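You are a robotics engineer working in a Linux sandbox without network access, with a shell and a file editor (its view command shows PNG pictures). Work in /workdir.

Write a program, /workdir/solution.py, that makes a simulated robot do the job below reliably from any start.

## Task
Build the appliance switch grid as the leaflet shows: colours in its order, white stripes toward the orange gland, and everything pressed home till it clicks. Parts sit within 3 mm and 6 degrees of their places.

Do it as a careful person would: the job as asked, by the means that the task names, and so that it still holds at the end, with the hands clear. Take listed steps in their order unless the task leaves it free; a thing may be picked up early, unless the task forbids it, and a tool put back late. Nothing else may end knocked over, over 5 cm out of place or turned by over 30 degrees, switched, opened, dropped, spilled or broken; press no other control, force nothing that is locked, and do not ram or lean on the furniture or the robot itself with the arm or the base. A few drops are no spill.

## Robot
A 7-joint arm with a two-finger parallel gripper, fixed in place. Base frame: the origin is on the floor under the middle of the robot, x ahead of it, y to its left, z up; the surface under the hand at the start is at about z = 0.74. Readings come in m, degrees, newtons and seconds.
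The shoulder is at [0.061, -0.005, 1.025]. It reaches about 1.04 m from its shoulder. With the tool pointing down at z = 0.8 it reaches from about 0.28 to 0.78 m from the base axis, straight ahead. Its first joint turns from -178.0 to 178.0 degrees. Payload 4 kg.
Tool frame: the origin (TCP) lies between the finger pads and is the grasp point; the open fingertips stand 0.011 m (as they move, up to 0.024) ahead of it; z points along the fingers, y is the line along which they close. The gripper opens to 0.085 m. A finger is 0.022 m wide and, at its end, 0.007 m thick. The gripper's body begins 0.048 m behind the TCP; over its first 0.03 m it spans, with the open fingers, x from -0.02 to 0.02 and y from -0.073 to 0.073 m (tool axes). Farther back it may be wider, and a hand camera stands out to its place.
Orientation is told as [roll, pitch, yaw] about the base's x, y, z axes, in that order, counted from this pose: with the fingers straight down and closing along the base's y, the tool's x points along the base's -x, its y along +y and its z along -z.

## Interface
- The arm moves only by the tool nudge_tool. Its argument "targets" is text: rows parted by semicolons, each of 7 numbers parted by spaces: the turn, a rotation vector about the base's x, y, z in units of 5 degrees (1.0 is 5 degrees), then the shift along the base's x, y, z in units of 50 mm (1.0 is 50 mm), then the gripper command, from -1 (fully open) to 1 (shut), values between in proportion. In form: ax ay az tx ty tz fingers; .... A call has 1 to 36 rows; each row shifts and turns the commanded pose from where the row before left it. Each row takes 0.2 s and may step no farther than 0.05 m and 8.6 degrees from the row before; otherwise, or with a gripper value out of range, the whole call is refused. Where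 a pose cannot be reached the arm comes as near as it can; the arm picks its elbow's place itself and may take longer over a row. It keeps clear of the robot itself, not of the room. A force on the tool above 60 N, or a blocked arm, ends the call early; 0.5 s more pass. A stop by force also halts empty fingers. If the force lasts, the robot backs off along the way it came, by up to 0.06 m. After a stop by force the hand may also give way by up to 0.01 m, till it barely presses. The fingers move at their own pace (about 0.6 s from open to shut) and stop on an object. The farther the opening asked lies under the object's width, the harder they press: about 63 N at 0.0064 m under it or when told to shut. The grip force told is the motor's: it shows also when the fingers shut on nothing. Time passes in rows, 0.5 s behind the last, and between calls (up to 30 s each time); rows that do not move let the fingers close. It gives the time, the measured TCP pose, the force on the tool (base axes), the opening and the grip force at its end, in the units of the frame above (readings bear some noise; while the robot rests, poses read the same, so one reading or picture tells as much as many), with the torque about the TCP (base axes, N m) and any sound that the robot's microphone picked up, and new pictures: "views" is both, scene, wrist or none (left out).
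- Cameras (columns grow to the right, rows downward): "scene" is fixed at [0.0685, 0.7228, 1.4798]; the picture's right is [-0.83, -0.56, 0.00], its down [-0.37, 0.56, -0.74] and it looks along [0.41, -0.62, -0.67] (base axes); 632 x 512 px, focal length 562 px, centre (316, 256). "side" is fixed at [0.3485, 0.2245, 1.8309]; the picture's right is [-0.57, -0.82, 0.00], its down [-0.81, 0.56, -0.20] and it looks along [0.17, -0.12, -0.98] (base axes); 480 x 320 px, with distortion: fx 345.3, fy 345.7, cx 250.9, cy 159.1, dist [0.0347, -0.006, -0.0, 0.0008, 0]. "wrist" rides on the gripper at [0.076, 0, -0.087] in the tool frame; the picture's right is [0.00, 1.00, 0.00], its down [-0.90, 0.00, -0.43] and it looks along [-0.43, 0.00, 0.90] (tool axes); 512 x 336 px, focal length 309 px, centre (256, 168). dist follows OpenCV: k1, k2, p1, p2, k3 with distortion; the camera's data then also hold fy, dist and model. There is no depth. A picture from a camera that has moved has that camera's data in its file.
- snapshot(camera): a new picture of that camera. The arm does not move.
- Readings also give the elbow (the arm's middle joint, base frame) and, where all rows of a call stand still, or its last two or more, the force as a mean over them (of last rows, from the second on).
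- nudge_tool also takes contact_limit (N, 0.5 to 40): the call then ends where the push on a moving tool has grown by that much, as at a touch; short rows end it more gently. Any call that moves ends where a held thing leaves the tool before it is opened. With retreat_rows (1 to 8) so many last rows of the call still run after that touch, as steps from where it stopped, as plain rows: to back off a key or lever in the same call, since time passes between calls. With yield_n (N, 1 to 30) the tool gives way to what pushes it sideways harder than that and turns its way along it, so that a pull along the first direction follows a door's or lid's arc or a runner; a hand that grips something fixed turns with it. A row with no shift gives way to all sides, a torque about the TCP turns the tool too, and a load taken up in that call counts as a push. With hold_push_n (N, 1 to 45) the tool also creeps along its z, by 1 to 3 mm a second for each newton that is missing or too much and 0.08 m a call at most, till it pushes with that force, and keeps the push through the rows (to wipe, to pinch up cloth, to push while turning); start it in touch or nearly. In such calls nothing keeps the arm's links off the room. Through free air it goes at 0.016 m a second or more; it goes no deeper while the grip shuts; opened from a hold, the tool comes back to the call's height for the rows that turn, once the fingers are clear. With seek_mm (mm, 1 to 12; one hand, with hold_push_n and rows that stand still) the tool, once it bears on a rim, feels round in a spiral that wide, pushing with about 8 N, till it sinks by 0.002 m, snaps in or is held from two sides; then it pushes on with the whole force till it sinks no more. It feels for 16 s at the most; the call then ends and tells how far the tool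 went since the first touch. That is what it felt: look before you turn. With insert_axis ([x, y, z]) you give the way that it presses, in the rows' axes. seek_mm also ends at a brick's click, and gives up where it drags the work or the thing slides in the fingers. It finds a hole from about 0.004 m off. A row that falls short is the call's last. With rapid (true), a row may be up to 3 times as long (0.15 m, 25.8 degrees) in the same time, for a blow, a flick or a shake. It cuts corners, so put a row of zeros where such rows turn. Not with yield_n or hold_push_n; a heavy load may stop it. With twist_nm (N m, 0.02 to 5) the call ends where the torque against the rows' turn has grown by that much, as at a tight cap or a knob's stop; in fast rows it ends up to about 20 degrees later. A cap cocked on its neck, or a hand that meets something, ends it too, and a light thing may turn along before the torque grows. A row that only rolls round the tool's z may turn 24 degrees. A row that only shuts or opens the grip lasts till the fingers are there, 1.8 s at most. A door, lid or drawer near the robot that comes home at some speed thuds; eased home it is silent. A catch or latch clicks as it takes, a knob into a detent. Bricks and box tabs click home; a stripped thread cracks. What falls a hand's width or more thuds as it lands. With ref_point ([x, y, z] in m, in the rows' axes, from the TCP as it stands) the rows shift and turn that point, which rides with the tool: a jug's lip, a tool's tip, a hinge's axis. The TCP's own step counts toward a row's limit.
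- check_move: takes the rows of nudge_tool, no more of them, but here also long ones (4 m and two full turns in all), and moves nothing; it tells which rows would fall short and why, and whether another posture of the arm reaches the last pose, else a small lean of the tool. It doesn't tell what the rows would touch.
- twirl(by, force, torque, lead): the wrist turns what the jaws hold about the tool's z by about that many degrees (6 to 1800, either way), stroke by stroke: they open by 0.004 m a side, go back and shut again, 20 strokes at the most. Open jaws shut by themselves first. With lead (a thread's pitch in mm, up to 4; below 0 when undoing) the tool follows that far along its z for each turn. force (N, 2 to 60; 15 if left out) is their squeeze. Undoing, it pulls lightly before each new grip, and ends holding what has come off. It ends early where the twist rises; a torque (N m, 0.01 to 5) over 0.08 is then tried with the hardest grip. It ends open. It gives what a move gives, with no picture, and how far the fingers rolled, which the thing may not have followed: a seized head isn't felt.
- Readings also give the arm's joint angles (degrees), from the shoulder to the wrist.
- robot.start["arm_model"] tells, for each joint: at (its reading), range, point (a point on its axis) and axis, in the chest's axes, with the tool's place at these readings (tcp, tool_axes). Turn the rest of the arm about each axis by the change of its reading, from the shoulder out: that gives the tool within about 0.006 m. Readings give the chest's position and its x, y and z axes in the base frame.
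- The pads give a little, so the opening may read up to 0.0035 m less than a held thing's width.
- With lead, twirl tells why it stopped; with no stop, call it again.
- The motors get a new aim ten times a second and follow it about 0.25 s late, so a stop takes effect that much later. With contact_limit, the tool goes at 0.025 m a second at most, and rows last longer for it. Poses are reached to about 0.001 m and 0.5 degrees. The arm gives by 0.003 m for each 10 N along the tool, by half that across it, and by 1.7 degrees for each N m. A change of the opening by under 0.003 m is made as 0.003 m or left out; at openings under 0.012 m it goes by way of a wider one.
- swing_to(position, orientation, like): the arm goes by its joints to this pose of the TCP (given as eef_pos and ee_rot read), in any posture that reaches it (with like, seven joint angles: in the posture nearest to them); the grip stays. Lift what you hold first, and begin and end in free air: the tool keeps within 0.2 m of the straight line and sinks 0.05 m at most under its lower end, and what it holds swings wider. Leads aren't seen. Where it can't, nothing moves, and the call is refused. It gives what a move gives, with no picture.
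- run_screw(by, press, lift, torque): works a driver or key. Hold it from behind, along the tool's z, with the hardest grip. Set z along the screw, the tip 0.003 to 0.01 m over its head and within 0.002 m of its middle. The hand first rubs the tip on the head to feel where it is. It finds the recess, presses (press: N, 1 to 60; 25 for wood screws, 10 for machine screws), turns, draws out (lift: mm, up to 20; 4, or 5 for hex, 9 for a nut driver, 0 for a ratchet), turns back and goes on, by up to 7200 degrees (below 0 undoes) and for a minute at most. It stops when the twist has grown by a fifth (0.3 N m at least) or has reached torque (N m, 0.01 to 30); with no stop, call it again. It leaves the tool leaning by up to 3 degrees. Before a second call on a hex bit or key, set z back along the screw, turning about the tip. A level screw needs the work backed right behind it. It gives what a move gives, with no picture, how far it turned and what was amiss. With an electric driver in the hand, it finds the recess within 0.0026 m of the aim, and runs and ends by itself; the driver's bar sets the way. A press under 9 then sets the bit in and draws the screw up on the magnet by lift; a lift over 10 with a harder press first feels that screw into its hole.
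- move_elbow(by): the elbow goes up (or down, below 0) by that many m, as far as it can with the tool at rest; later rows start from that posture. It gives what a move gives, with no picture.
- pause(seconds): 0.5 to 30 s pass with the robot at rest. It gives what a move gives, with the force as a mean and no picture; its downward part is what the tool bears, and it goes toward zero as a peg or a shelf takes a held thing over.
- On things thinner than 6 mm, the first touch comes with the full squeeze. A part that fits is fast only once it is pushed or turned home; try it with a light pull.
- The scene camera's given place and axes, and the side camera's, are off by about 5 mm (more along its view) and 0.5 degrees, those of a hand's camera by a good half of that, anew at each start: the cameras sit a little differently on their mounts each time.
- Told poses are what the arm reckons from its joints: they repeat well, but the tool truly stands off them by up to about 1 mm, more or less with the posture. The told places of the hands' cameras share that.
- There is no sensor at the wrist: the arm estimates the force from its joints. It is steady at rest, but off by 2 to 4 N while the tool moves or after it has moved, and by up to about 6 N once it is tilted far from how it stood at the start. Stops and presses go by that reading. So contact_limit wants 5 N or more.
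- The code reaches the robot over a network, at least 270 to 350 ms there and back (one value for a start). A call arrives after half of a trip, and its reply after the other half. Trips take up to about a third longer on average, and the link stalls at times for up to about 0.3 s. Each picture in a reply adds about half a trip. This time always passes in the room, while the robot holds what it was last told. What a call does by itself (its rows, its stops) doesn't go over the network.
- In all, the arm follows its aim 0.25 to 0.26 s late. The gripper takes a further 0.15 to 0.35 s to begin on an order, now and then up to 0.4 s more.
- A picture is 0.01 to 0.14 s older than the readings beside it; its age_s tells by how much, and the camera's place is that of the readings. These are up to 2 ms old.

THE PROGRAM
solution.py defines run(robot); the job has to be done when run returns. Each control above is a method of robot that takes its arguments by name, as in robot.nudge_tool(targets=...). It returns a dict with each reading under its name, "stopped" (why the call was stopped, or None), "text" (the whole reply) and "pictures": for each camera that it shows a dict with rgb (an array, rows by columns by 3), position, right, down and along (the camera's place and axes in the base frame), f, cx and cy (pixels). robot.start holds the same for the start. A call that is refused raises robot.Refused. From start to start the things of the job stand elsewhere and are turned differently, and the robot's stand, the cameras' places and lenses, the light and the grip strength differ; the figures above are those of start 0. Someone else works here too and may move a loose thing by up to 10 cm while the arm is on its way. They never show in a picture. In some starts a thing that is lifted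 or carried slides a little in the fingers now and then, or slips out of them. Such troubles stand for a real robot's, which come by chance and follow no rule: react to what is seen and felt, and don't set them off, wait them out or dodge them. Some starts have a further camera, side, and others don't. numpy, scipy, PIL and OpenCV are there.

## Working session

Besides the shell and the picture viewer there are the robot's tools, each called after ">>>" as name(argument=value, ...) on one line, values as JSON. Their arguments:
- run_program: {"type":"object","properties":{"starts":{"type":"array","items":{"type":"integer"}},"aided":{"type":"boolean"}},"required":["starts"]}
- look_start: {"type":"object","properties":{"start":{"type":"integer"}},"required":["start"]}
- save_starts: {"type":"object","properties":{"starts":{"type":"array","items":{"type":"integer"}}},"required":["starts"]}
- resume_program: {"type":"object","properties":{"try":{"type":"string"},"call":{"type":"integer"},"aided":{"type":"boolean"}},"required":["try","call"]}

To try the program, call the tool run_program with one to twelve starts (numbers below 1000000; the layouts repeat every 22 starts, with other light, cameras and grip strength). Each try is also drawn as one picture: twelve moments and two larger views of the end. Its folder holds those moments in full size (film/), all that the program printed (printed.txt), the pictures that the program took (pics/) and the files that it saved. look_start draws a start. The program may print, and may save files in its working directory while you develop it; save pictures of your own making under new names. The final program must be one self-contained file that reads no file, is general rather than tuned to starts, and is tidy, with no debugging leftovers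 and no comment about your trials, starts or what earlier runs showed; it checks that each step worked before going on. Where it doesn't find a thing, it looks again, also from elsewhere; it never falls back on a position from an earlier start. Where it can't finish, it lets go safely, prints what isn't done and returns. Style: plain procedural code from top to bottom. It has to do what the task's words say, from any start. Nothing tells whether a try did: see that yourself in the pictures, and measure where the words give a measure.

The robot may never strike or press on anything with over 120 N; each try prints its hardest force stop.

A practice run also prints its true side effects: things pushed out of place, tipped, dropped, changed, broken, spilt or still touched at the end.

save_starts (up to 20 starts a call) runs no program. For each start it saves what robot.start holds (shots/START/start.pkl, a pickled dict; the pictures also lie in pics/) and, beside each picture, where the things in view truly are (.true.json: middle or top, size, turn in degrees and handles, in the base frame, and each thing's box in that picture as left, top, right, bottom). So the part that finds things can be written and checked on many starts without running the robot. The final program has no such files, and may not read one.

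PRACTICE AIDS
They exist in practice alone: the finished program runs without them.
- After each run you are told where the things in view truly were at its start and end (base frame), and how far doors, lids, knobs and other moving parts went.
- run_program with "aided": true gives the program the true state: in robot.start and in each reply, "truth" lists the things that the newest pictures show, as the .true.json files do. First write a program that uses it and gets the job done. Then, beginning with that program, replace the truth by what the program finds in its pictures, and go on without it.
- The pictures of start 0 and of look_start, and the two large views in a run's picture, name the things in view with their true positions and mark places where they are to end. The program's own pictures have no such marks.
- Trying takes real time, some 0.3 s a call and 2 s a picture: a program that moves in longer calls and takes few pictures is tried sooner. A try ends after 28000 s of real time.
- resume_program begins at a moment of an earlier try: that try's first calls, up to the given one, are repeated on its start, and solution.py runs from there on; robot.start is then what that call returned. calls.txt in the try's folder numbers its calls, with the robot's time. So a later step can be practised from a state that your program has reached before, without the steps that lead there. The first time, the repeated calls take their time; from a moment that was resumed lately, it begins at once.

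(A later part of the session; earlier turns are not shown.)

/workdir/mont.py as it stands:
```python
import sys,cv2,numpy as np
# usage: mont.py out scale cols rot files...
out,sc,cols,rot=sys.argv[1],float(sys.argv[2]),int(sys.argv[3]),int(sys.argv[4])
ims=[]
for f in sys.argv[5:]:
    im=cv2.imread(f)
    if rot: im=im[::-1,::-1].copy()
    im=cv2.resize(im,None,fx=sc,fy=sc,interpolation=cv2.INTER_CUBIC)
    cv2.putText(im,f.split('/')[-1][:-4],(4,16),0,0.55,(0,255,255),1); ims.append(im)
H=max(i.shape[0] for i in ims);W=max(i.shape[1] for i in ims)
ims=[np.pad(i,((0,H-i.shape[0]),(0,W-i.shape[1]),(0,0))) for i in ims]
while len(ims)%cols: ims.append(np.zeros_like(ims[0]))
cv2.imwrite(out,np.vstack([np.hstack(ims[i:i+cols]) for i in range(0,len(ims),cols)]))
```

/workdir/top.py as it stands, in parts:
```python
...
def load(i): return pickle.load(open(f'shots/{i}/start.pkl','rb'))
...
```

View /workdir/v/a.png

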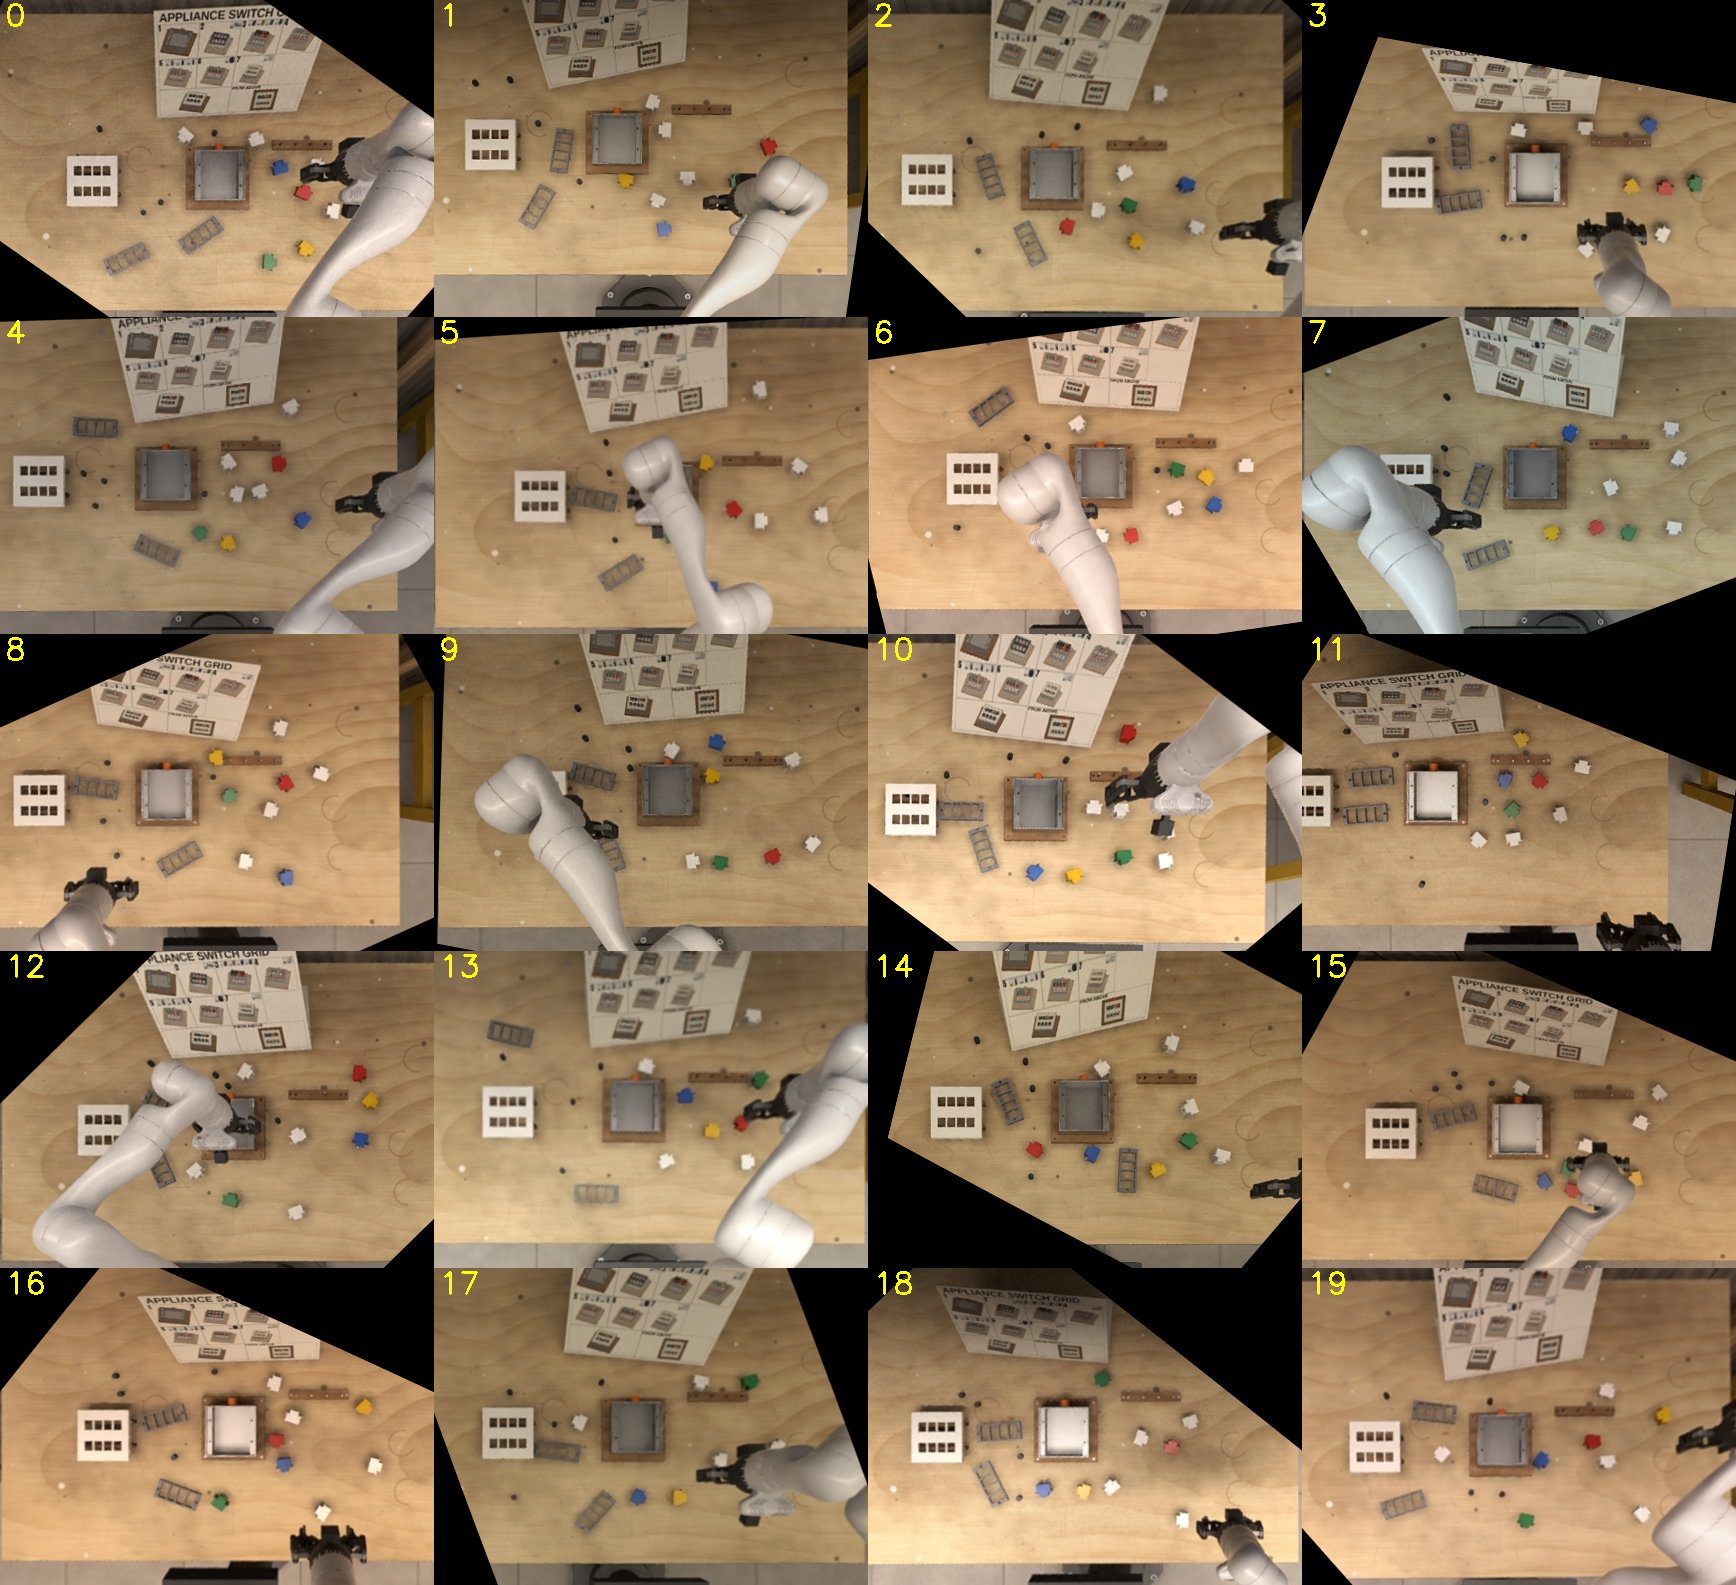

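```bash
cd /workdir; cat > kin.py <<'E'
import numpy as np
from scipy.spatial.transform import Rotation as Rot
R0=np.diag([-1.,1,-1])
def rotv(v): return Rot.from_rotvec(v).as_matrix()
def E(r,p,y): return Rot.from_euler('xyz',[r,p,y],degrees=True).as_matrix()@R0
def rpy(R): return Rot.from_matrix(R@R0).as_euler('xyz',degrees=True)
def make_arm(start):
    m=start['arm_model']; A=np.array(start['chest axes']).T; c=np.array(start['chest position'])
    ax=np.array(m['axis'])@A.T; ax/=np.linalg.norm(ax,axis=1)[:,None]
    return dict(at=np.array(m['at']),range=np.array(m['range']),point=np.array(m['point'])@A.T+c,axis=ax,tcp=A@m['tcp']+c,R=Rot.from_matrix(A@np.array(m['tool_axes']).T).as_matrix())
def fk(a,q):
    R=np.eye(3);t=np.zeros(3);P=[];W=[]
    Rs=Rot.from_rotvec(a['axis']*np.radians(q-a['at'])[:,None]).as_matrix()
    for i in range(7):
        P.append(R@a['point'][i]+t);W.append(R@a['axis'][i])
        t=t+R@(a['point'][i]-Rs[i]@a['point'][i]);R=R@Rs[i]
    return R@a['tcp']+t,R@a['R'],np.array(P),np.array(W)
def ik(a,p,R,q,j3=0.):
    q=np.array(q,float); q[2]=j3; free=[0,1,3,4,5,6]
    for _ in range(60):
        t,Q,P,W=fk(a,q)
        e=np.r_[p-t,0.3*Rot.from_matrix(R@Q.T).as_rotvec()]
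        if np.abs(e).max()<2e-4: break
        J=np.vstack([np.cross(W,t-P).T,0.3*W.T])[:,free]
        d=np.degrees(J.T@np.linalg.solve(J@J.T+1e-4*np.eye(6),e))
        q[free]+=d*min(1,25/np.abs(d).max())
    q=(q+180)%360-180
    return q,np.abs(e).max()
if __name__=='__main__':
    import pickle
    np.set_printoptions(precision=3,suppress=True)
    s=pickle.load(open('shots/0/start.pkl','rb'));a=make_arm(s)
    print(fk(a,np.zeros(7)))
    for o in pickle.load(open('runs/003_start0/out.pkl','rb')):
        t,Q,P,W=fk(a,np.array(o['joint angles'])); print(o['joint angles'],t-o['eef_pos'],rpy(Q)-o['ee_rot'],o['elbow'])
    for y in (0,90,180,-90): print(y,ik(a,np.array([.58,.04,.85]),E(0,0,y),[0,30,0,90,0,60,0]))
E
python3 kin.py; python3 - <<'E'
import pickle
o=pickle.load(open('/workdir/runs/003_start0/out.pkl','rb'))
print(o[0].keys())
E
```

```text
(array([0.06 , 0.001, 2.069]), array([[-1.,  0.,  0.],
       [-0., -1.,  0.],
       [ 0.,  0.,  1.]]), array([[ 0.06 , -0.   ,  0.896],
       [ 0.06 , -0.005,  1.025],
       [ 0.06 , -0.012,  1.235],
       [ 0.06 , -0.006,  1.445],
       [ 0.06 ,  0.001,  1.654],
       [ 0.06 ,  0.001,  1.76 ],
       [ 0.06 ,  0.001,  1.927]]), array([[ 0.,  0.,  1.],
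       [-0.,  1.,  0.],
       [-0., -0., -1.],
       [-0.,  1., -0.],
       [-0., -0., -1.],
       [-0.,  1., -0.],
       [-0., -0., -1.]]))
[36.5, 17.9, 41.9, 93.8, -16.8, 48.5, -170.4] [-0.     0.001 -0.   ] [ 0.015 -0.052  0.024] [0.1718, 0.074, 1.4238]
[26.9, 31.7, 36.0, 87.0, -27.3, 43.2, -162.8] [-0.     0.001 -0.   ] [ 0.042  0.038 -0.077] [0.2631, 0.0961, 1.381]
[45.2, 38.0, 51.3, 83.1, -35.1, 48.5, -168.8] [-0.  0. -0.] [0.04  0.039 0.042] [0.2509, 0.1808, 1.3529]
[20.0, 34.3, 45.1, 85.9, -40.3, 49.2, -143.6] [-0. -0.  0.] [-0.018 -0.035 -0.021] [0.289, 0.076, 1.3701]
[32.6, 38.2, 47.9, 87.4, -29.8, 67.8, -159.6] [-0.001 -0.    -0.   ] [-0.018  0.014 -0.01 ] [0.286, 0.1359, 1.3518]
[30.8, 43.5, 44.3, 92.6, -34.6, 58.4, -155.3] [-0.     0.001 -0.001] [ 0.085 -0.007  0.057] [0.315, 0.144, 1.3271]
[2.3, 44.2, 43.5, 90.5, -33.8, 59.0, -129.2] [-0. -0. -0.] [ 0.048 -0.019 -0.042] [0.3561, 0.005, 1.3242]
[0.7, 48.2, 40.5, 93.1, -37.6, 52.9, -126.3] [-0. -0.  0.] [-0.04  -0.02   0.051] [0.3772, -0.0031, 1.302]
[-11.6, 47.6, 40.0, 94.2, -37.0, 52.4, -114.2] [ 0. -0. -0.] [-0.061 -0.031  0.022] [0.366, -0.0699, 1.3059]
[-1.1, 59.3, 40.9, 64.0, -36.9, 68.8, -139.6] [-0.  0. -0.] [ 0.088 -0.023 -0.005] [0.424, -0.014, 1.2361]
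[41.3, 21.1, 54.2, 119.9, -22.8, 49.6, -154.1] [ 0. -0.  0.] [-0.037 -0.122  0.021] [0.183, 0.0971, 1.4152]
[46.9, 33.6, 42.7, 123.4, -38.3, 37.2, -157.0] [-0. -0. -0.] [-0.072 -0.016 -0.068] [0.2271, 0.1681, 1.3729]
[55.8, 49.3, 48.5, 97.6, -44.4, 54.0, -169.5] [ 0.  0. -0.] [ 0.052 -0.052  0.064] [0.2467, 0.262, 1.2959]
[70.0, 54.7, 73.9, 82.8, -52.3, 81.3, -175.3] [-0.001  0.    -0.   ] [ 0.003 -0.036  0.185] [0.188, 0.323, 1.263]
[68.8, 83.1, 116.8, 72.2, -91.6, 117.3, -175.4] [0. 0. 0.] [0.009 0.013 0.105] [0.2251, 0.385, 1.0689]
0 (array([  4.231,  39.87 ,   0.   ,  86.879,  -0.001,  53.249, 175.739]), np.float64(5.140234077462822e-06))
90 (array([  4.235,  39.869,   0.   ,  86.881,  -0.002,  53.248, -94.263]), np.float64(1.4887375945744258e-06))
180 (array([ 4.23 , 39.85 ,  0.   , 86.916, -0.001, 53.228, -4.259]), np.float64(9.060931297422137e-05))
-90 (array([ 4.246, 39.857,  0.   , 86.923,  0.016, 53.213, 85.702]), np.float64(0.00010921730754653858))
dict_keys(['stopped', 'text', 'clock', 'eef_pos', 'ee_rot', 'wrist_force', 'mean force', 'ft_torque', 'finger_gap', 'finger_force', 'joint angles', 'elbow', "joints allow a turn about the tool's z of", 'chest position', 'chest axes', 'truth', 'pictures'])
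```

```bash
cd /workdir; sed '/^if __name__/,$d' kin.py > base.py; cat >> base.py <<'E'
import pickle,time
from types import SimpleNamespace
S=SimpleNamespace(log=[],grip=-1.)
np.set_printoptions(precision=4,suppress=True,linewidth=200)
def pos(): return np.array(S.r['eef_pos'])
def rot(): return E(*S.r['ee_rot'])
def note(r,tag=''):
    S.r=r; S.log.append(dict(r,tag=tag))
    extra=[l for l in r['text'].split('\n') if l.split(':')[0] not in ('clock','eef_pos','ee_rot','wrist_force','mean force','ft_torque','finger_gap','finger_force','joint angles','elbow','chest position','chest axes',"joints allow a turn about the tool's z of")]
    print(len(S.log)-1,tag,r['clock'],r['eef_pos'],r['ee_rot'],'F',r.get('mean force',r['wrist_force']),'gap',r['finger_gap'],r['finger_force'],'q',r['joint angles'],r['stopped'] or '',extra or '')
    return r
def begin(robot):
    S.robot=robot; S.log=[]; S.arm=make_arm(robot.start); note(robot.start,'start')
def end(): pickle.dump(S.log,open('log.pkl','wb'))
def fmt(rv,d,g): return ' '.join('%.5f'%v for v in list(np.array(rv)/5)+list(np.array(d)/0.05)+[g])
def go(p,R=None,views='none',tag='',step=0.045,still=2,**kw):
    R=rot() if R is None else R
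    rv=Rot.from_matrix(R@rot().T).as_rotvec(degrees=True); d=np.array(p)-pos()
    n=int(max(1,np.ceil(np.linalg.norm(d)/step),np.ceil(np.linalg.norm(rv)/8)))
    return note(S.robot.nudge_tool(targets=';'.join([fmt(rv/n,d/n,S.grip)]*n+[fmt([0]*3,[0]*3,S.grip)]*still),views=views,**kw),tag)
def grip(g,views='none',tag='grip',n=1):
    S.grip=g
    return note(S.robot.nudge_tool(targets=';'.join([fmt([0]*3,[0]*3,S.grip)]*n),views=views),tag)
def gapcmd(w): return float(np.clip(1-2*w/0.085,-1,1))
def posture(p,R):
    best=None
    for j3 in (0,20,-20,40,-40,60,-60):
      for q0 in ([0,30,0,90,0,60,0],[0,30,0,90,60,60,120],[0,30,0,90,-60,60,-120]):
        q,e=ik(S.arm,np.array(p),R,q0,j3)
        m=np.minimum(q-S.arm['range'][:,0],S.arm['range'][:,1]-q).min()
        c=e*1e5+abs(j3)*0.2+max(0,15-m)*3+abs(q[4])*0.02
        if best is None or c<best[0]: best=c,q
    return best[1]
def swing(p,R,tag='swing'):
    q=posture(p,R)
    print('like',q.round(0))
    return note(S.robot.swing_to(position=[float(v) for v in p],orientation=[float(v) for v in rpy(R)],like=[float(v) for v in q]),tag)
def snap(cam='wrist',tag='snap'):
    r=S.robot.snapshot(camera=cam); return note(r,tag)
CAM_P=np.array([0.0765,0,-0.0865]); CAM_A=np.array([-0.4305,0,0.9026])
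def aim(target,dist,R):
    return np.array(target)-R@(CAM_P+dist*CAM_A)
def tool(az,tilt,yaw):
    "tool with yaw, leaned by tilt so that its z points toward azimuth az"
    a=np.radians(az); return rotv(np.radians(tilt)*np.array([np.sin(a),-np.cos(a),0]))@E(0,0,yaw)
E
cat > e1.py <<'E'
def run(robot):
    begin(robot)
    B=np.array([0.58,0.04,0.78])
    swing([0.55,0.04,0.95],E(0,0,90))
    for k in range(3): note(robot.nudge_tool(targets='0 0 0 0 0 0 -1'),'zero')
    T=np.array([0.58,0.04,0.90])
    for k in range(4): go(T,E(0,0,90),tag='same')
    for d in (0.0002,0.0002,0.0002,0.0005,0.0005,-0.0005,-0.0005,0.001,-0.001):
        note(robot.nudge_tool(targets=fmt([0]*3,[d,0,d],-1)),'step %g'%d)
    for yaw in (90,135,180,225,270):
        R=E(0,0,yaw); go(aim(B,0.24,R),R,'wrist','box')
    for yaw,az,t in ((270,270,20),(270,90,20),(180,0,20),(180,180,15),(90,90,20),(90,270,20),(90,0,20)):
        R=tool(az,t,yaw); go(aim(B,0.22,R),R,'wrist','box')
    go([0.55,0.04,1.0],E(0,0,60))
    go([0.6,0.04,1.0],E(0,-25,20),'wrist')
    for g in (0.06,0.04,0.025,0.012,0.0):
        grip(gapcmd(g),'wrist','gap %g'%g)
    grip(-1)
    end()
E
cat base.py e1.py > solution.py
```

```text
(no output)
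```

>>> run_program(starts=[0])

```text
start 0: the program ran to its end; ended at 69 s after 37 calls; force stops 0; side effects: none; picture: runs/004_start0/film.png
truly, at the start (base frame, m): brown fuse middle [0.67, -0.182, 0.753], turned -90.0 degrees; brown fuse middle [0.67, -0.272, 0.753], turned -90.0 degrees; black fuse middle [0.67, -0.137, 0.753], turned -90.0 degrees; red fuse middle [0.67, -0.227, 0.753], turned -90.0 degrees; grid frame middle [0.398, 0.1, 0.745], turned -55.0 degrees; grid frame middle [0.326, 0.326, 0.745], turned -64.0 degrees; washer switch middle [0.317, -0.106, 0.752], turned 86.0 degrees; fridge switch middle [0.602, -0.134, 0.752], turned -165.0 degrees; hood switch middle [0.354, -0.209, 0.752], turned -38.0 degrees; hob switch middle [0.528, -0.206, 0.752], turned 156.0 degrees; fuse holder middle [0.684, -0.062, 0.752], turned -161.0 degrees; fuse holder middle [0.693, 0.15, 0.752], turned -43.0 degrees; fuse holder middle [0.602, -0.246, 0.752], turned 89.0 degrees; fuse holder middle [0.47, -0.29, 0.752], turned -99.0 degrees; fuse cap middle [0.497, 0.221, 0.748], turned 16.0 degrees; fuse cap middle [0.466, 0.274, 0.748], turned -8.0 degrees
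truly, at the end (base frame, m): grid frame middle [0.398, 0.1, 0.745], turned -55.0 degrees; grid frame middle [0.326, 0.326, 0.745], turned -64.0 degrees; washer switch middle [0.317, -0.106, 0.752], turned 86.0 degrees; fridge switch middle [0.602, -0.134, 0.752], turned -165.0 degrees; hood switch middle [0.354, -0.209, 0.752], turned -38.0 degrees; hob switch middle [0.528, -0.206, 0.752], turned 156.0 degrees; fuse holder middle [0.684, -0.062, 0.752], turned -161.0 degrees; fuse holder middle [0.693, 0.15, 0.752], turned -43.0 degrees; fuse holder middle [0.602, -0.246, 0.752], turned 89.0 degrees; fuse holder middle [0.47, -0.29, 0.752], turned -99.0 degrees; fuse cap middle [0.497, 0.221, 0.748], turned 16.0 degrees; fuse cap middle [0.466, 0.274, 0.748], turned -8.0 degrees; fuse cap middle [0.705, 0.06, 0.748], turned 138.0 degrees; fuse cap middle [0.718, 0.406, 0.748], turned -116.0 degrees; cover plate middle [0.555, 0.422, 0.773], turned -90.0 degrees; leaflet middle [0.858, 0.027, 0.873], turned -87.0 degrees
07] gap 0.0851 0.1 q [-7.8, 40.9, -22.1, 75.7, 16.0, 66.4, -15.7]  
21 box 31.5 [0.5991, 0.0595, 0.9104] [-0.1, -0.1, -135.1] F [-0.45, 0.23, 0.2] gap 0.0851 0.1 q [-11.3, 42.4, -32.6, 76.6, 23.1, 67.7, 21.7]  
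22 box 34.1 [0.5799, 0.0666, 0.9106] [-0.3, -0.1, -89.8] F [0.01, 0.58, 0.73] gap 0.0851 0.0 q [-16.9, 43.8, -44.7, 80.4, 31.5, 68.9, 58.9]  
23 box 36.2 [0.5801, 0.0956, 0.8785] [0.2, -20.0, -90.1] F [-0.08, 1.48, -0.69] gap 0.0851 0.0 q [3.6, 47.9, -33.4, 77.1, 42.9, 76.7, 43.9]  
24 box 38.8 [0.5799, 0.0185, 0.8923] [-0.1, 20.2, -89.9] F [0.15, 0.9, 0.15] gap 0.0851 0.1 q [-38.0, 51.2, -55.0, 82.7, 22.0, 62.4, 76.4]  
25 box 42.6 [0.5584, 0.0405, 0.8917] [0.0, 20.0, 179.9] F [0.54, 0.12, -0.3] gap 0.0851 0.0 q [-0.7, 25.0, -8.7, 110.9, 14.1, 25.0, -18.4]  
26 box 45.2 [0.6264, 0.0396, 0.8822] [0.2, -15.1, -179.9] F [1.28, 1.96, 0.88] gap 0.0851 0.1 q [0.2, 55.7, -8.8, 50.0, 5.8, 89.8, -6.9]  
27 box 48.9 [0.5793, -0.0164, 0.8795] [-0.2, -20.1, 90.0] F [0.83, 0.49, -1.17] gap 0.0851 0.0 q [-11.5, 40.2, 3.3, 83.8, -24.4, 63.2, -63.4]  
28 box 51.5 [0.5802, 0.0617, 0.891] [0.1, 20.2, 89.7] F [0.41, -0.41, 1.22] gap 0.0851 0.2 q [30.7, 42.3, 23.2, 80.0, 4.8, 64.9, -105.0]  
29 box 53.8 [0.5421, 0.0215, 0.8857] [-20.3, 0.0, 90.2] F [0.25, 0.13, -0.83] gap 0.0851 0.0 q [10.4, 23.3, 9.8, 115.3, -8.7, 21.6, -84.4]  
30  56.4 [0.5492, 0.0401, 1.0005] [0.0, 0.1, 60.1] F [-0.85, 0.79, 0.76] gap 0.0851 0.0 q [18.5, 27.4, 22.1, 80.5, -10.3, 74.1, -115.7]  
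31  58.9 [0.6005, 0.0402, 0.9995] [0.0, -25.3, 20.0] F [0.05, 0.85, -0.04] gap 0.0851 0.1 q [18.8, 19.7, 26.5, 99.0, -28.3, 43.0, -137.9]  
32 gap 0.06 60.7 [0.6005, 0.0402, 0.9995] [0.0, -25.3, 20.0] F [-0.04, 1.1, -0.39] gap 0.06 0.0 q [18.8, 19.7, 26.5, 99.0, -28.3, 43.0, -137.9]  
33 gap 0.04 62.4 [0.6005, 0.0402, 0.9995] [0.0, -25.3, 20.0] F [-0.03, 1.1, -0.36] gap 0.0405 0.0 q [18.8, 19.7, 26.5, 99.0, -28.3, 43.0, -137.9]  
34 gap 0.025 64.0 [0.6005, 0.0402, 0.9995] [0.0, -25.3, 20.0] F [-0.03, 1.07, -0.36] gap 0.0253 0.0 q [18.8, 19.7, 26.5, 99.0, -28.3, 43.0, -137.9]  
35 gap 0.012 65.5 [0.6005, 0.0402, 0.9995] [0.0, -25.3, 20.0] F [-0.01, 1.09, -0.38] gap 0.0123 0.0 q [18.8, 19.7, 26.5, 99.0, -28.3, 43.0, -137.9]  
36 gap 0 67.2 [0.6005, 0.0402, 0.9995] [0.0, -25.3, 20.0] F [-0.01, 1.1, -0.39] gap 0.0 47.3 q [18.8, 19.7, 26.5, 99.0, -28.3, 43.0, -137.9]  
37 grip 69.2 [0.6005, 0.0402, 0.9996] [0.0, -25.3, 20.0] F [-0.02, 1.12, -0.38] gap 0.0851 0.1 q [18.8, 19.7, 26.5, 99.0, -28.3, 43.0, -137.9]
```

```bash
cd /workdir; head -22 runs/004_start0/printed.txt | cut -c1-170; ls runs/004_start0/pics/*.png | xargs -n1 basename | tr '\n' ' '; P=runs/004_start0/pics; python3 mont.py v/a.png 0.9 4 0 $(ls $P/*wrist.png | tail -n +2)
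```

```text
0 start 0.0 [0.509, -0.1421, 1.0413] [0.0, 0.0, 0.1] F [0.0, 0.0, 0.0] gap 0.0851 0.0 q [9.5, 26.0, 43.4, 79.8, -17.8, 81.1, -146.3]  
like [  4.  29.   0.  85.  -0.  65. -95.]
1 swing 3.5 [0.5495, 0.04, 0.9497] [-0.1, 0.3, 89.9] F [0.7, 1.1, -0.1] gap 0.0851 0.2 q [5.7, 29.3, 1.6, 85.7, -0.6, 65.0, -94.2]  
2 zero 4.6 [0.5497, 0.0397, 0.9501] [-0.1, 0.2, 89.8] F [0.66, 1.04, -0.08] gap 0.0851 0.1 q [5.7, 29.2, 1.6, 85.7, -0.6, 65.0, -94.2]  
3 zero 5.6 [0.5497, 0.0397, 0.9501] [-0.1, 0.2, 89.8] F [0.65, 1.06, -0.09] gap 0.0851 0.1 q [5.7, 29.2, 1.6, 85.7, -0.6, 65.0, -94.2]  
4 zero 6.7 [0.5497, 0.0397, 0.9501] [-0.1, 0.2, 89.8] F [0.66, 1.05, -0.07] gap 0.0851 0.0 q [5.7, 29.2, 1.6, 85.7, -0.6, 65.0, -94.2]  
5 same 8.3 [0.5807, 0.0398, 0.8995] [0.0, -0.2, 90.4] F [0.09, 1.67, -0.66] gap 0.0851 0.1 q [4.1, 36.2, 0.0, 83.4, -0.2, 60.4, -93.6]  
6 same 9.7 [0.5797, 0.0408, 0.9006] [0.0, -0.2, 89.9] F [0.15, 1.36, 0.1] gap 0.0851 0.0 q [4.3, 36.0, 0.2, 83.5, -0.3, 60.4, -94.2]  
7 same 11.3 [0.5799, 0.0391, 0.8995] [0.1, 0.2, 89.8] F [0.41, 1.27, 0.09] gap 0.0851 0.1 q [4.5, 36.2, 0.4, 83.4, 0.0, 60.4, -94.4]  
8 same 12.8 [0.5803, 0.0407, 0.9] [0.0, 0.2, 89.8] F [0.33, 1.85, 0.32] gap 0.0851 0.1 q [4.7, 36.2, 0.4, 83.3, 0.0, 60.6, -94.6]  
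9 step 0.0002 13.9 [0.5803, 0.0406, 0.9] [0.0, 0.2, 89.8] F [0.2, 1.9, 0.2] gap 0.0851 0.1 q [4.7, 36.2, 0.4, 83.3, 0.0, 60.6, -94.5]  
10 step 0.0002 14.9 [0.5803, 0.0406, 0.9] [0.0, 0.2, 89.8] F [0.2, 1.8, 0.3] gap 0.0851 0.1 q [4.7, 36.2, 0.4, 83.3, 0.0, 60.6, -94.5]  
11 step 0.0002 15.9 [0.5806, 0.0404, 0.901] [0.0, 0.2, 89.8] F [-0.3, 1.5, -0.2] gap 0.0851 0.0 q [4.7, 36.1, 0.4, 83.2, 0.0, 60.7, -94.5]  
12 step 0.0005 17.0 [0.5822, 0.0406, 0.9012] [0.0, 0.2, 89.8] F [-0.3, 1.1, 0.0] gap 0.0851 0.0 q [4.7, 36.3, 0.5, 82.9, 0.0, 60.9, -94.5]  
13 step 0.0005 18.1 [0.5814, 0.0407, 0.9013] [0.0, 0.2, 89.8] F [-0.4, 0.8, 0.3] gap 0.0851 0.0 q [4.7, 36.2, 0.5, 83.0, -0.1, 60.8, -94.5]  
14 step -0.0005 19.1 [0.5814, 0.0407, 0.9012] [0.0, 0.2, 89.8] F [-0.4, 0.8, 0.2] gap 0.0851 0.1 q [4.7, 36.2, 0.5, 83.0, -0.1, 60.8, -94.5]  
15 step -0.0005 20.1 [0.5814, 0.0407, 0.9013] [0.0, 0.2, 89.8] F [-0.4, 0.7, 0.3] gap 0.0851 0.0 q [4.7, 36.2, 0.5, 83.0, -0.1, 60.8, -94.5]  
16 step 0.001 21.2 [0.5814, 0.0407, 0.9013] [0.0, 0.2, 89.8] F [-0.4, 0.8, 0.3] gap 0.0851 0.0 q [4.7, 36.2, 0.5, 83.0, -0.1, 60.8, -94.5]  
17 step -0.001 22.2 [0.5814, 0.0407, 0.9013] [0.0, 0.2, 89.8] F [-0.4, 0.8, 0.3] gap 0.0851 0.0 q [4.7, 36.2, 0.5, 83.0, -0.1, 60.8, -94.5]  
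18 box 23.7 [0.5793, 0.0135, 0.9095] [-0.1, -0.4, 90.3] F [0.49, 0.53, 0.75] gap 0.0851 0.1 q [1.3, 35.2, 0.3, 83.2, -0.7, 61.5, -90.4]  
19 box 26.3 [0.599, 0.0207, 0.9104] [0.0, 0.3, 134.9] F [-0.59, 1.34, -0.34] gap 0.0851 0.1 q [-3.4, 38.1, -9.8, 78.3, 7.0, 64.0, -52.5]  
20 box 28.9 [0.6066, 0.0397, 0.9103] [0.3, 0.0, -179.9] F [0.02, 0.09, 0.07] gap 0.0851 0.1 q [-7.8, 40.9, -22.1, 75.7, 16.0, 66.4, -15.7]  
000_scene.png 000_side.png 000_wrist.png 022_wrist.png 023_wrist.png 024_wrist.png 026_wrist.png 027_wrist.png 029_wrist.png 030_wrist.png 031_wrist.png 033_wrist.png 034_wrist.png 036_wrist.png 037_wrist.png 040_wrist.png 041_wrist.png 042_wrist.png 044_wrist.png 045_wrist.png 046_wrist.png 
```

View /workdir/v/a.png

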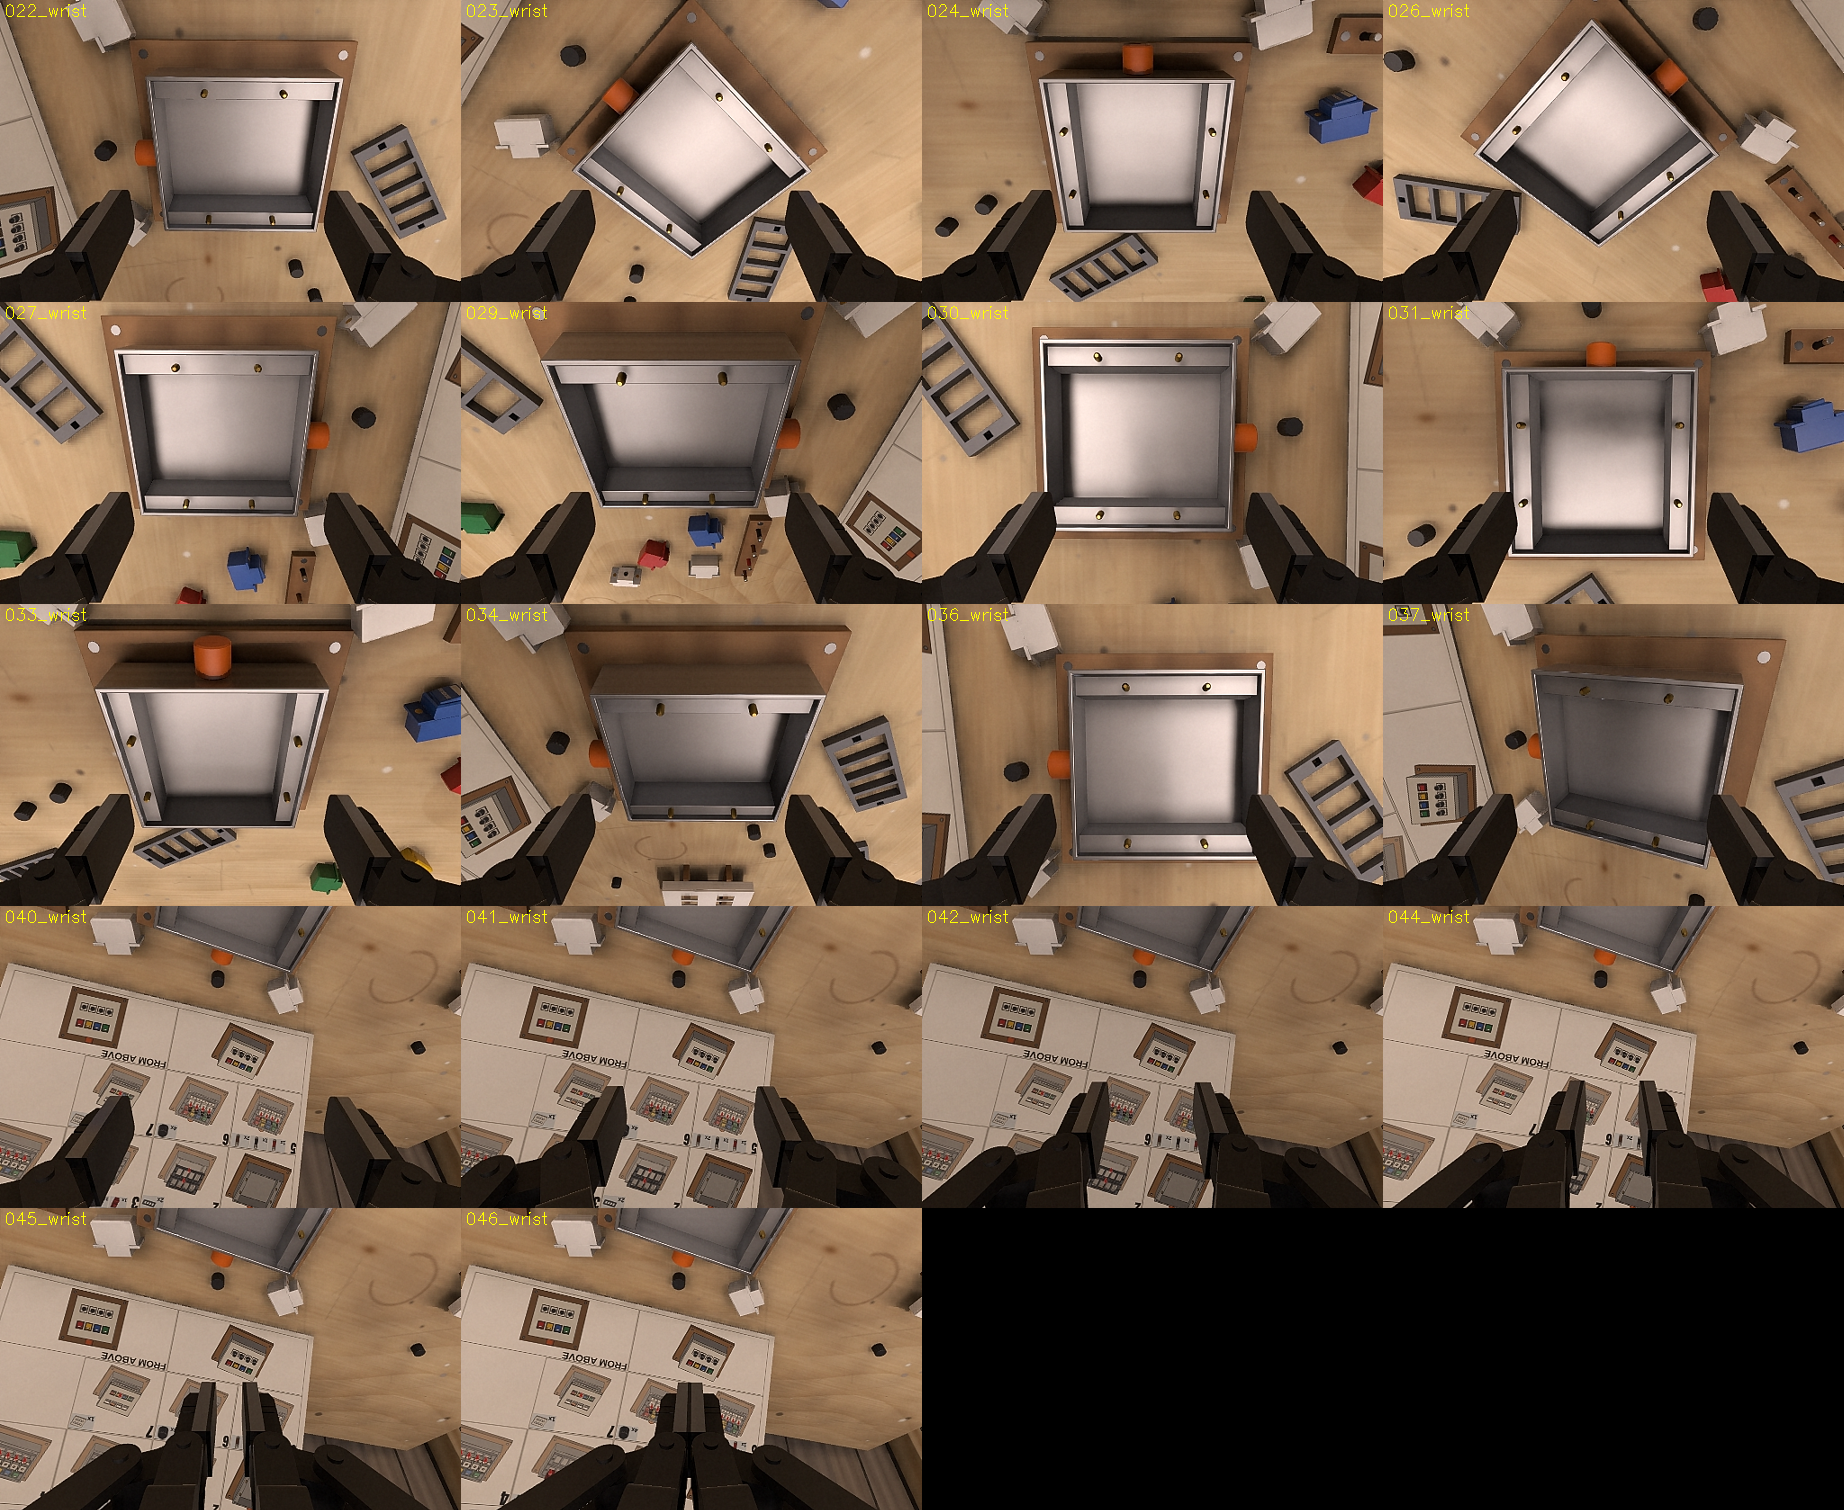

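```bash
cd /workdir; python3 - <<'E'
s=open('base.py').read()
s=s.replace("import pickle,time\n","import pickle,time,builtins\n_out=open('out.txt','w')\ndef print(*a): builtins.print(*a,file=_out,flush=True)\n")
open('base.py','w').write(s)
E
cat > e2.py <<'E'
def view(t,dist,R,tag,low=0.80):
    p=aim(t,dist,R)
    while p[2]<low: dist+=0.005; p=aim(t,dist,R)
    go(p,R,'wrist',tag)
def up(): go(pos()+[0,0,0.08])
def run(robot):
    begin(robot)
    go([0.6,0.04,1.0],E(0,-20,25))
    # leaflet
    go([0.72,0.16,0.95],E(0,-35,25),'wrist','leaf')
    go([0.77,0.16,0.92],E(0,-35,25),'wrist','leaf')
    go([0.80,0.17,0.93],E(0,-55,20),'wrist','leaf')
    go([0.80,0.08,0.93],E(0,-55,15),'wrist','leaf')
    go([0.76,-0.06,0.86],E(0,-45,5),'wrist','leaf')
    go([0.82,-0.02,1.01],E(0,-55,5),'wrist','leaf')
    go([0.55,-0.1,1.0],E(0,0,60))
    # red switch
    t=[0.528,-0.206,0.753]
    for yaw,az,tl in ((66,246,25),(156,156,20),(246,246,20),(156,336,25)):
        view(t,0.15,tool(az,tl,yaw),'red',0.79)
    up()
    t=[0.354,-0.209,0.753]
    for yaw,az,tl in ((52,52,35),(232,232,30),(142,142,30)):
        up();view(t,0.15,tool(az,tl,yaw),'yellow',0.79)
    up()
    t=[0.47,-0.29,0.753]
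    for yaw,az,tl in ((81,81,30),(171,351,25),(261,261,35)):
        up();view(t,0.15,tool(az,tl,yaw),'white',0.79)
    up()
    t=[0.67,-0.2,0.753]
    for yaw,az,tl in ((180,180,10),(90,270,20),(10,10,35)):
        up();view(t,0.16,tool(az,tl,yaw),'fuses',0.80)
    go([0.5,0,0.98],E(0,0,90))
    t=[0.398,0.1,0.75]
    for yaw,az,tl in ((35,215,20),(125,125,10),(215,35,20)):
        view(t,0.16,tool(az,tl,yaw),'frame',0.83)
    up()
    t=[0.555,0.422,0.775]
    for yaw,az,tl,d in ((90,270,25,0.2),(90,90,35,0.24),(180,0,25,0.2),(270,270,25,0.22)):
        up();view(t,d,tool(az,tl,yaw),'plate',0.83)
    go([0.5,0.25,0.95],E(0,0,180))
    go([0.5,0.25,0.95],E(0,0,90))
    go([0.55,0.28,0.81],tool(90,55,90),'wrist','plate low')
    up()
    end()
E
cat base.py e2.py > solution.py
```

```text
(no output)
```

>>> run_program(starts=[0])

```text
start 0: the program ran to its end; ended at 145 s after 50 calls; force stops 0; side effects: none; picture: runs/005_start0/film.png
truly, at the start (base frame, m): brown fuse middle [0.67, -0.182, 0.753], turned -90.0 degrees; brown fuse middle [0.67, -0.272, 0.753], turned -90.0 degrees; black fuse middle [0.67, -0.137, 0.753], turned -90.0 degrees; red fuse middle [0.67, -0.227, 0.753], turned -90.0 degrees; grid frame middle [0.398, 0.1, 0.745], turned -55.0 degrees; grid frame middle [0.326, 0.326, 0.745], turned -64.0 degrees; washer switch middle [0.317, -0.106, 0.752], turned 86.0 degrees; fridge switch middle [0.602, -0.134, 0.752], turned -165.0 degrees; hood switch middle [0.354, -0.209, 0.752], turned -38.0 degrees; hob switch middle [0.528, -0.206, 0.752], turned 156.0 degrees; fuse holder middle [0.684, -0.062, 0.752], turned -161.0 degrees; fuse holder middle [0.693, 0.15, 0.752], turned -43.0 degrees; fuse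 holder middle [0.602, -0.246, 0.752], turned 89.0 degrees; fuse holder middle [0.47, -0.29, 0.752], turned -99.0 degrees; fuse cap middle [0.497, 0.221, 0.748], turned 16.0 degrees; fuse cap middle [0.466, 0.274, 0.748], turned -8.0 degrees
truly, at the end (base frame, m): grid frame middle [0.398, 0.1, 0.745], turned -55.0 degrees; grid frame middle [0.326, 0.326, 0.745], turned -64.0 degrees; washer switch middle [0.317, -0.106, 0.752], turned 86.0 degrees; fridge switch middle [0.602, -0.134, 0.752], turned -165.0 degrees; hood switch middle [0.354, -0.209, 0.752], turned -38.0 degrees; hob switch middle [0.528, -0.206, 0.752], turned 156.0 degrees; fuse holder middle [0.684, -0.062, 0.752], turned -161.0 degrees; fuse holder middle [0.693, 0.15, 0.752], turned -43.0 degrees; fuse holder middle [0.602, -0.246, 0.752], turned 89.0 degrees; fuse holder middle [0.471, -0.373, 0.752], turned -105.0 degrees; fuse cap middle [0.497, 0.221, 0.748], turned 16.0 degrees; fuse cap middle [0.466, 0.274, 0.748], turned -8.0 degrees; fuse cap middle [0.705, 0.06, 0.748], turned 138.0 degrees; fuse cap middle [0.718, 0.406, 0.748], turned -116.0 degrees; cover plate middle [0.555, 0.422, 0.773], turned -90.0 degrees; leaflet middle [0.858, 0.027, 0.873], turned -87.0 degrees
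```

```bash
cd /workdir; cat > lg.py <<'E'
import pickle,sys,numpy as np,cv2
def L(run):
    import glob
    return pickle.load(open(glob.glob(f'/workdir/runs/{int(run):03d}_*')[0]+'/log.pkl','rb'))
def show(run,idx,out='v/a.png',sc=1.5,cols=3,crop=None,rot=False,cam='wrist'):
    log=L(run) if not isinstance(run,list) else run; ims=[]
    for i in idx:
        im=log[i]['pictures'][cam]['rgb']
        if crop: im=im[crop[1]:crop[3],crop[0]:crop[2]]
        if rot: im=im[::-1,::-1]
        im=cv2.resize(np.ascontiguousarray(im),None,fx=sc,fy=sc,interpolation=cv2.INTER_CUBIC)
        cv2.putText(im,f"{i} {log[i]['tag']}",(4,16),0,0.55,(255,255,0),1); ims.append(im)
    tile(ims,out,cols)
def tile(ims,out,cols):
    H=max(i.shape[0] for i in ims);W=max(i.shape[1] for i in ims)
    ims=[np.pad(i,((0,H-i.shape[0]),(0,W-i.shape[1]),(0,0))) for i in ims]
    while len(ims)%cols: ims.append(np.zeros_like(ims[0]))
    cv2.imwrite(out,np.vstack([np.hstack(ims[i:i+cols]) for i in range(0,len(ims),cols)])[:,:,::-1])
def tags(run): return [(i,r['tag']) for i,r in enumerate(L(run)) if r.get('pictures')]
E
python3 -c "
from lg import *
print(tags(5))
show(5,[3,4,6,7],sc=1.9,cols=2,rot=True)
"; grep -v "\]  $" runs/005_start0/out.txt | cut -c1-330
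```

```text
[(0, 'start'), (2, 'leaf'), (3, 'leaf'), (4, 'leaf'), (5, 'leaf'), (6, 'leaf'), (7, 'leaf'), (9, 'red'), (10, 'red'), (11, 'red'), (12, 'red'), (15, 'yellow'), (17, 'yellow'), (19, 'yellow'), (22, 'white'), (24, 'white'), (26, 'white'), (29, 'fuses'), (31, 'fuses'), (33, 'fuses'), (35, 'frame'), (36, 'frame'), (37, 'frame'), (40, 'plate'), (42, 'plate'), (44, 'plate'), (46, 'plate'), (49, 'plate low')]
40 plate 113.8 [0.5415, 0.4273, 0.8723] [0.5, 24.6, 98.9] F [-0.6, 1.0, 0.1] gap 0.0851 0.0 q [49.9, 79.1, -8.5, 2.2, 28.3, 114.5, -125.6]  ['out of reach, approached as far as the arm can: row 15 (row 15: joint 4 at its end (1 is at the shoulder); short by 0.004 m and 1.0 degrees)']
41  119.2 [0.5413, 0.4259, 0.9015] [-0.3, 24.3, 99.1] F [-0.6, 0.0, -0.4] gap 0.0851 0.1 q [50.0, 77.5, -23.3, 1.1, 43.6, 116.3, -124.5]  ['out of reach, approached as far as the arm can: row 1 (row 1: joint 4, 6 at its end (1 is at the shoulder); short by 0.011 m and 1.0 degrees)']
46 plate 133.1 [0.5449, 0.4662, 0.8904] [8.7, -10.8, -117.7] F [-0.9, 0.6, 0.6] gap 0.0851 0.0 q [47.4, 76.4, -53.0, 5.0, 63.4, 109.2, 14.5]  ['out of reach, approached as far as the arm can: row 10 (row 10: joint 4 at its end (1 is at the shoulder); short by 0.007 m and 6.0 degrees)']
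```

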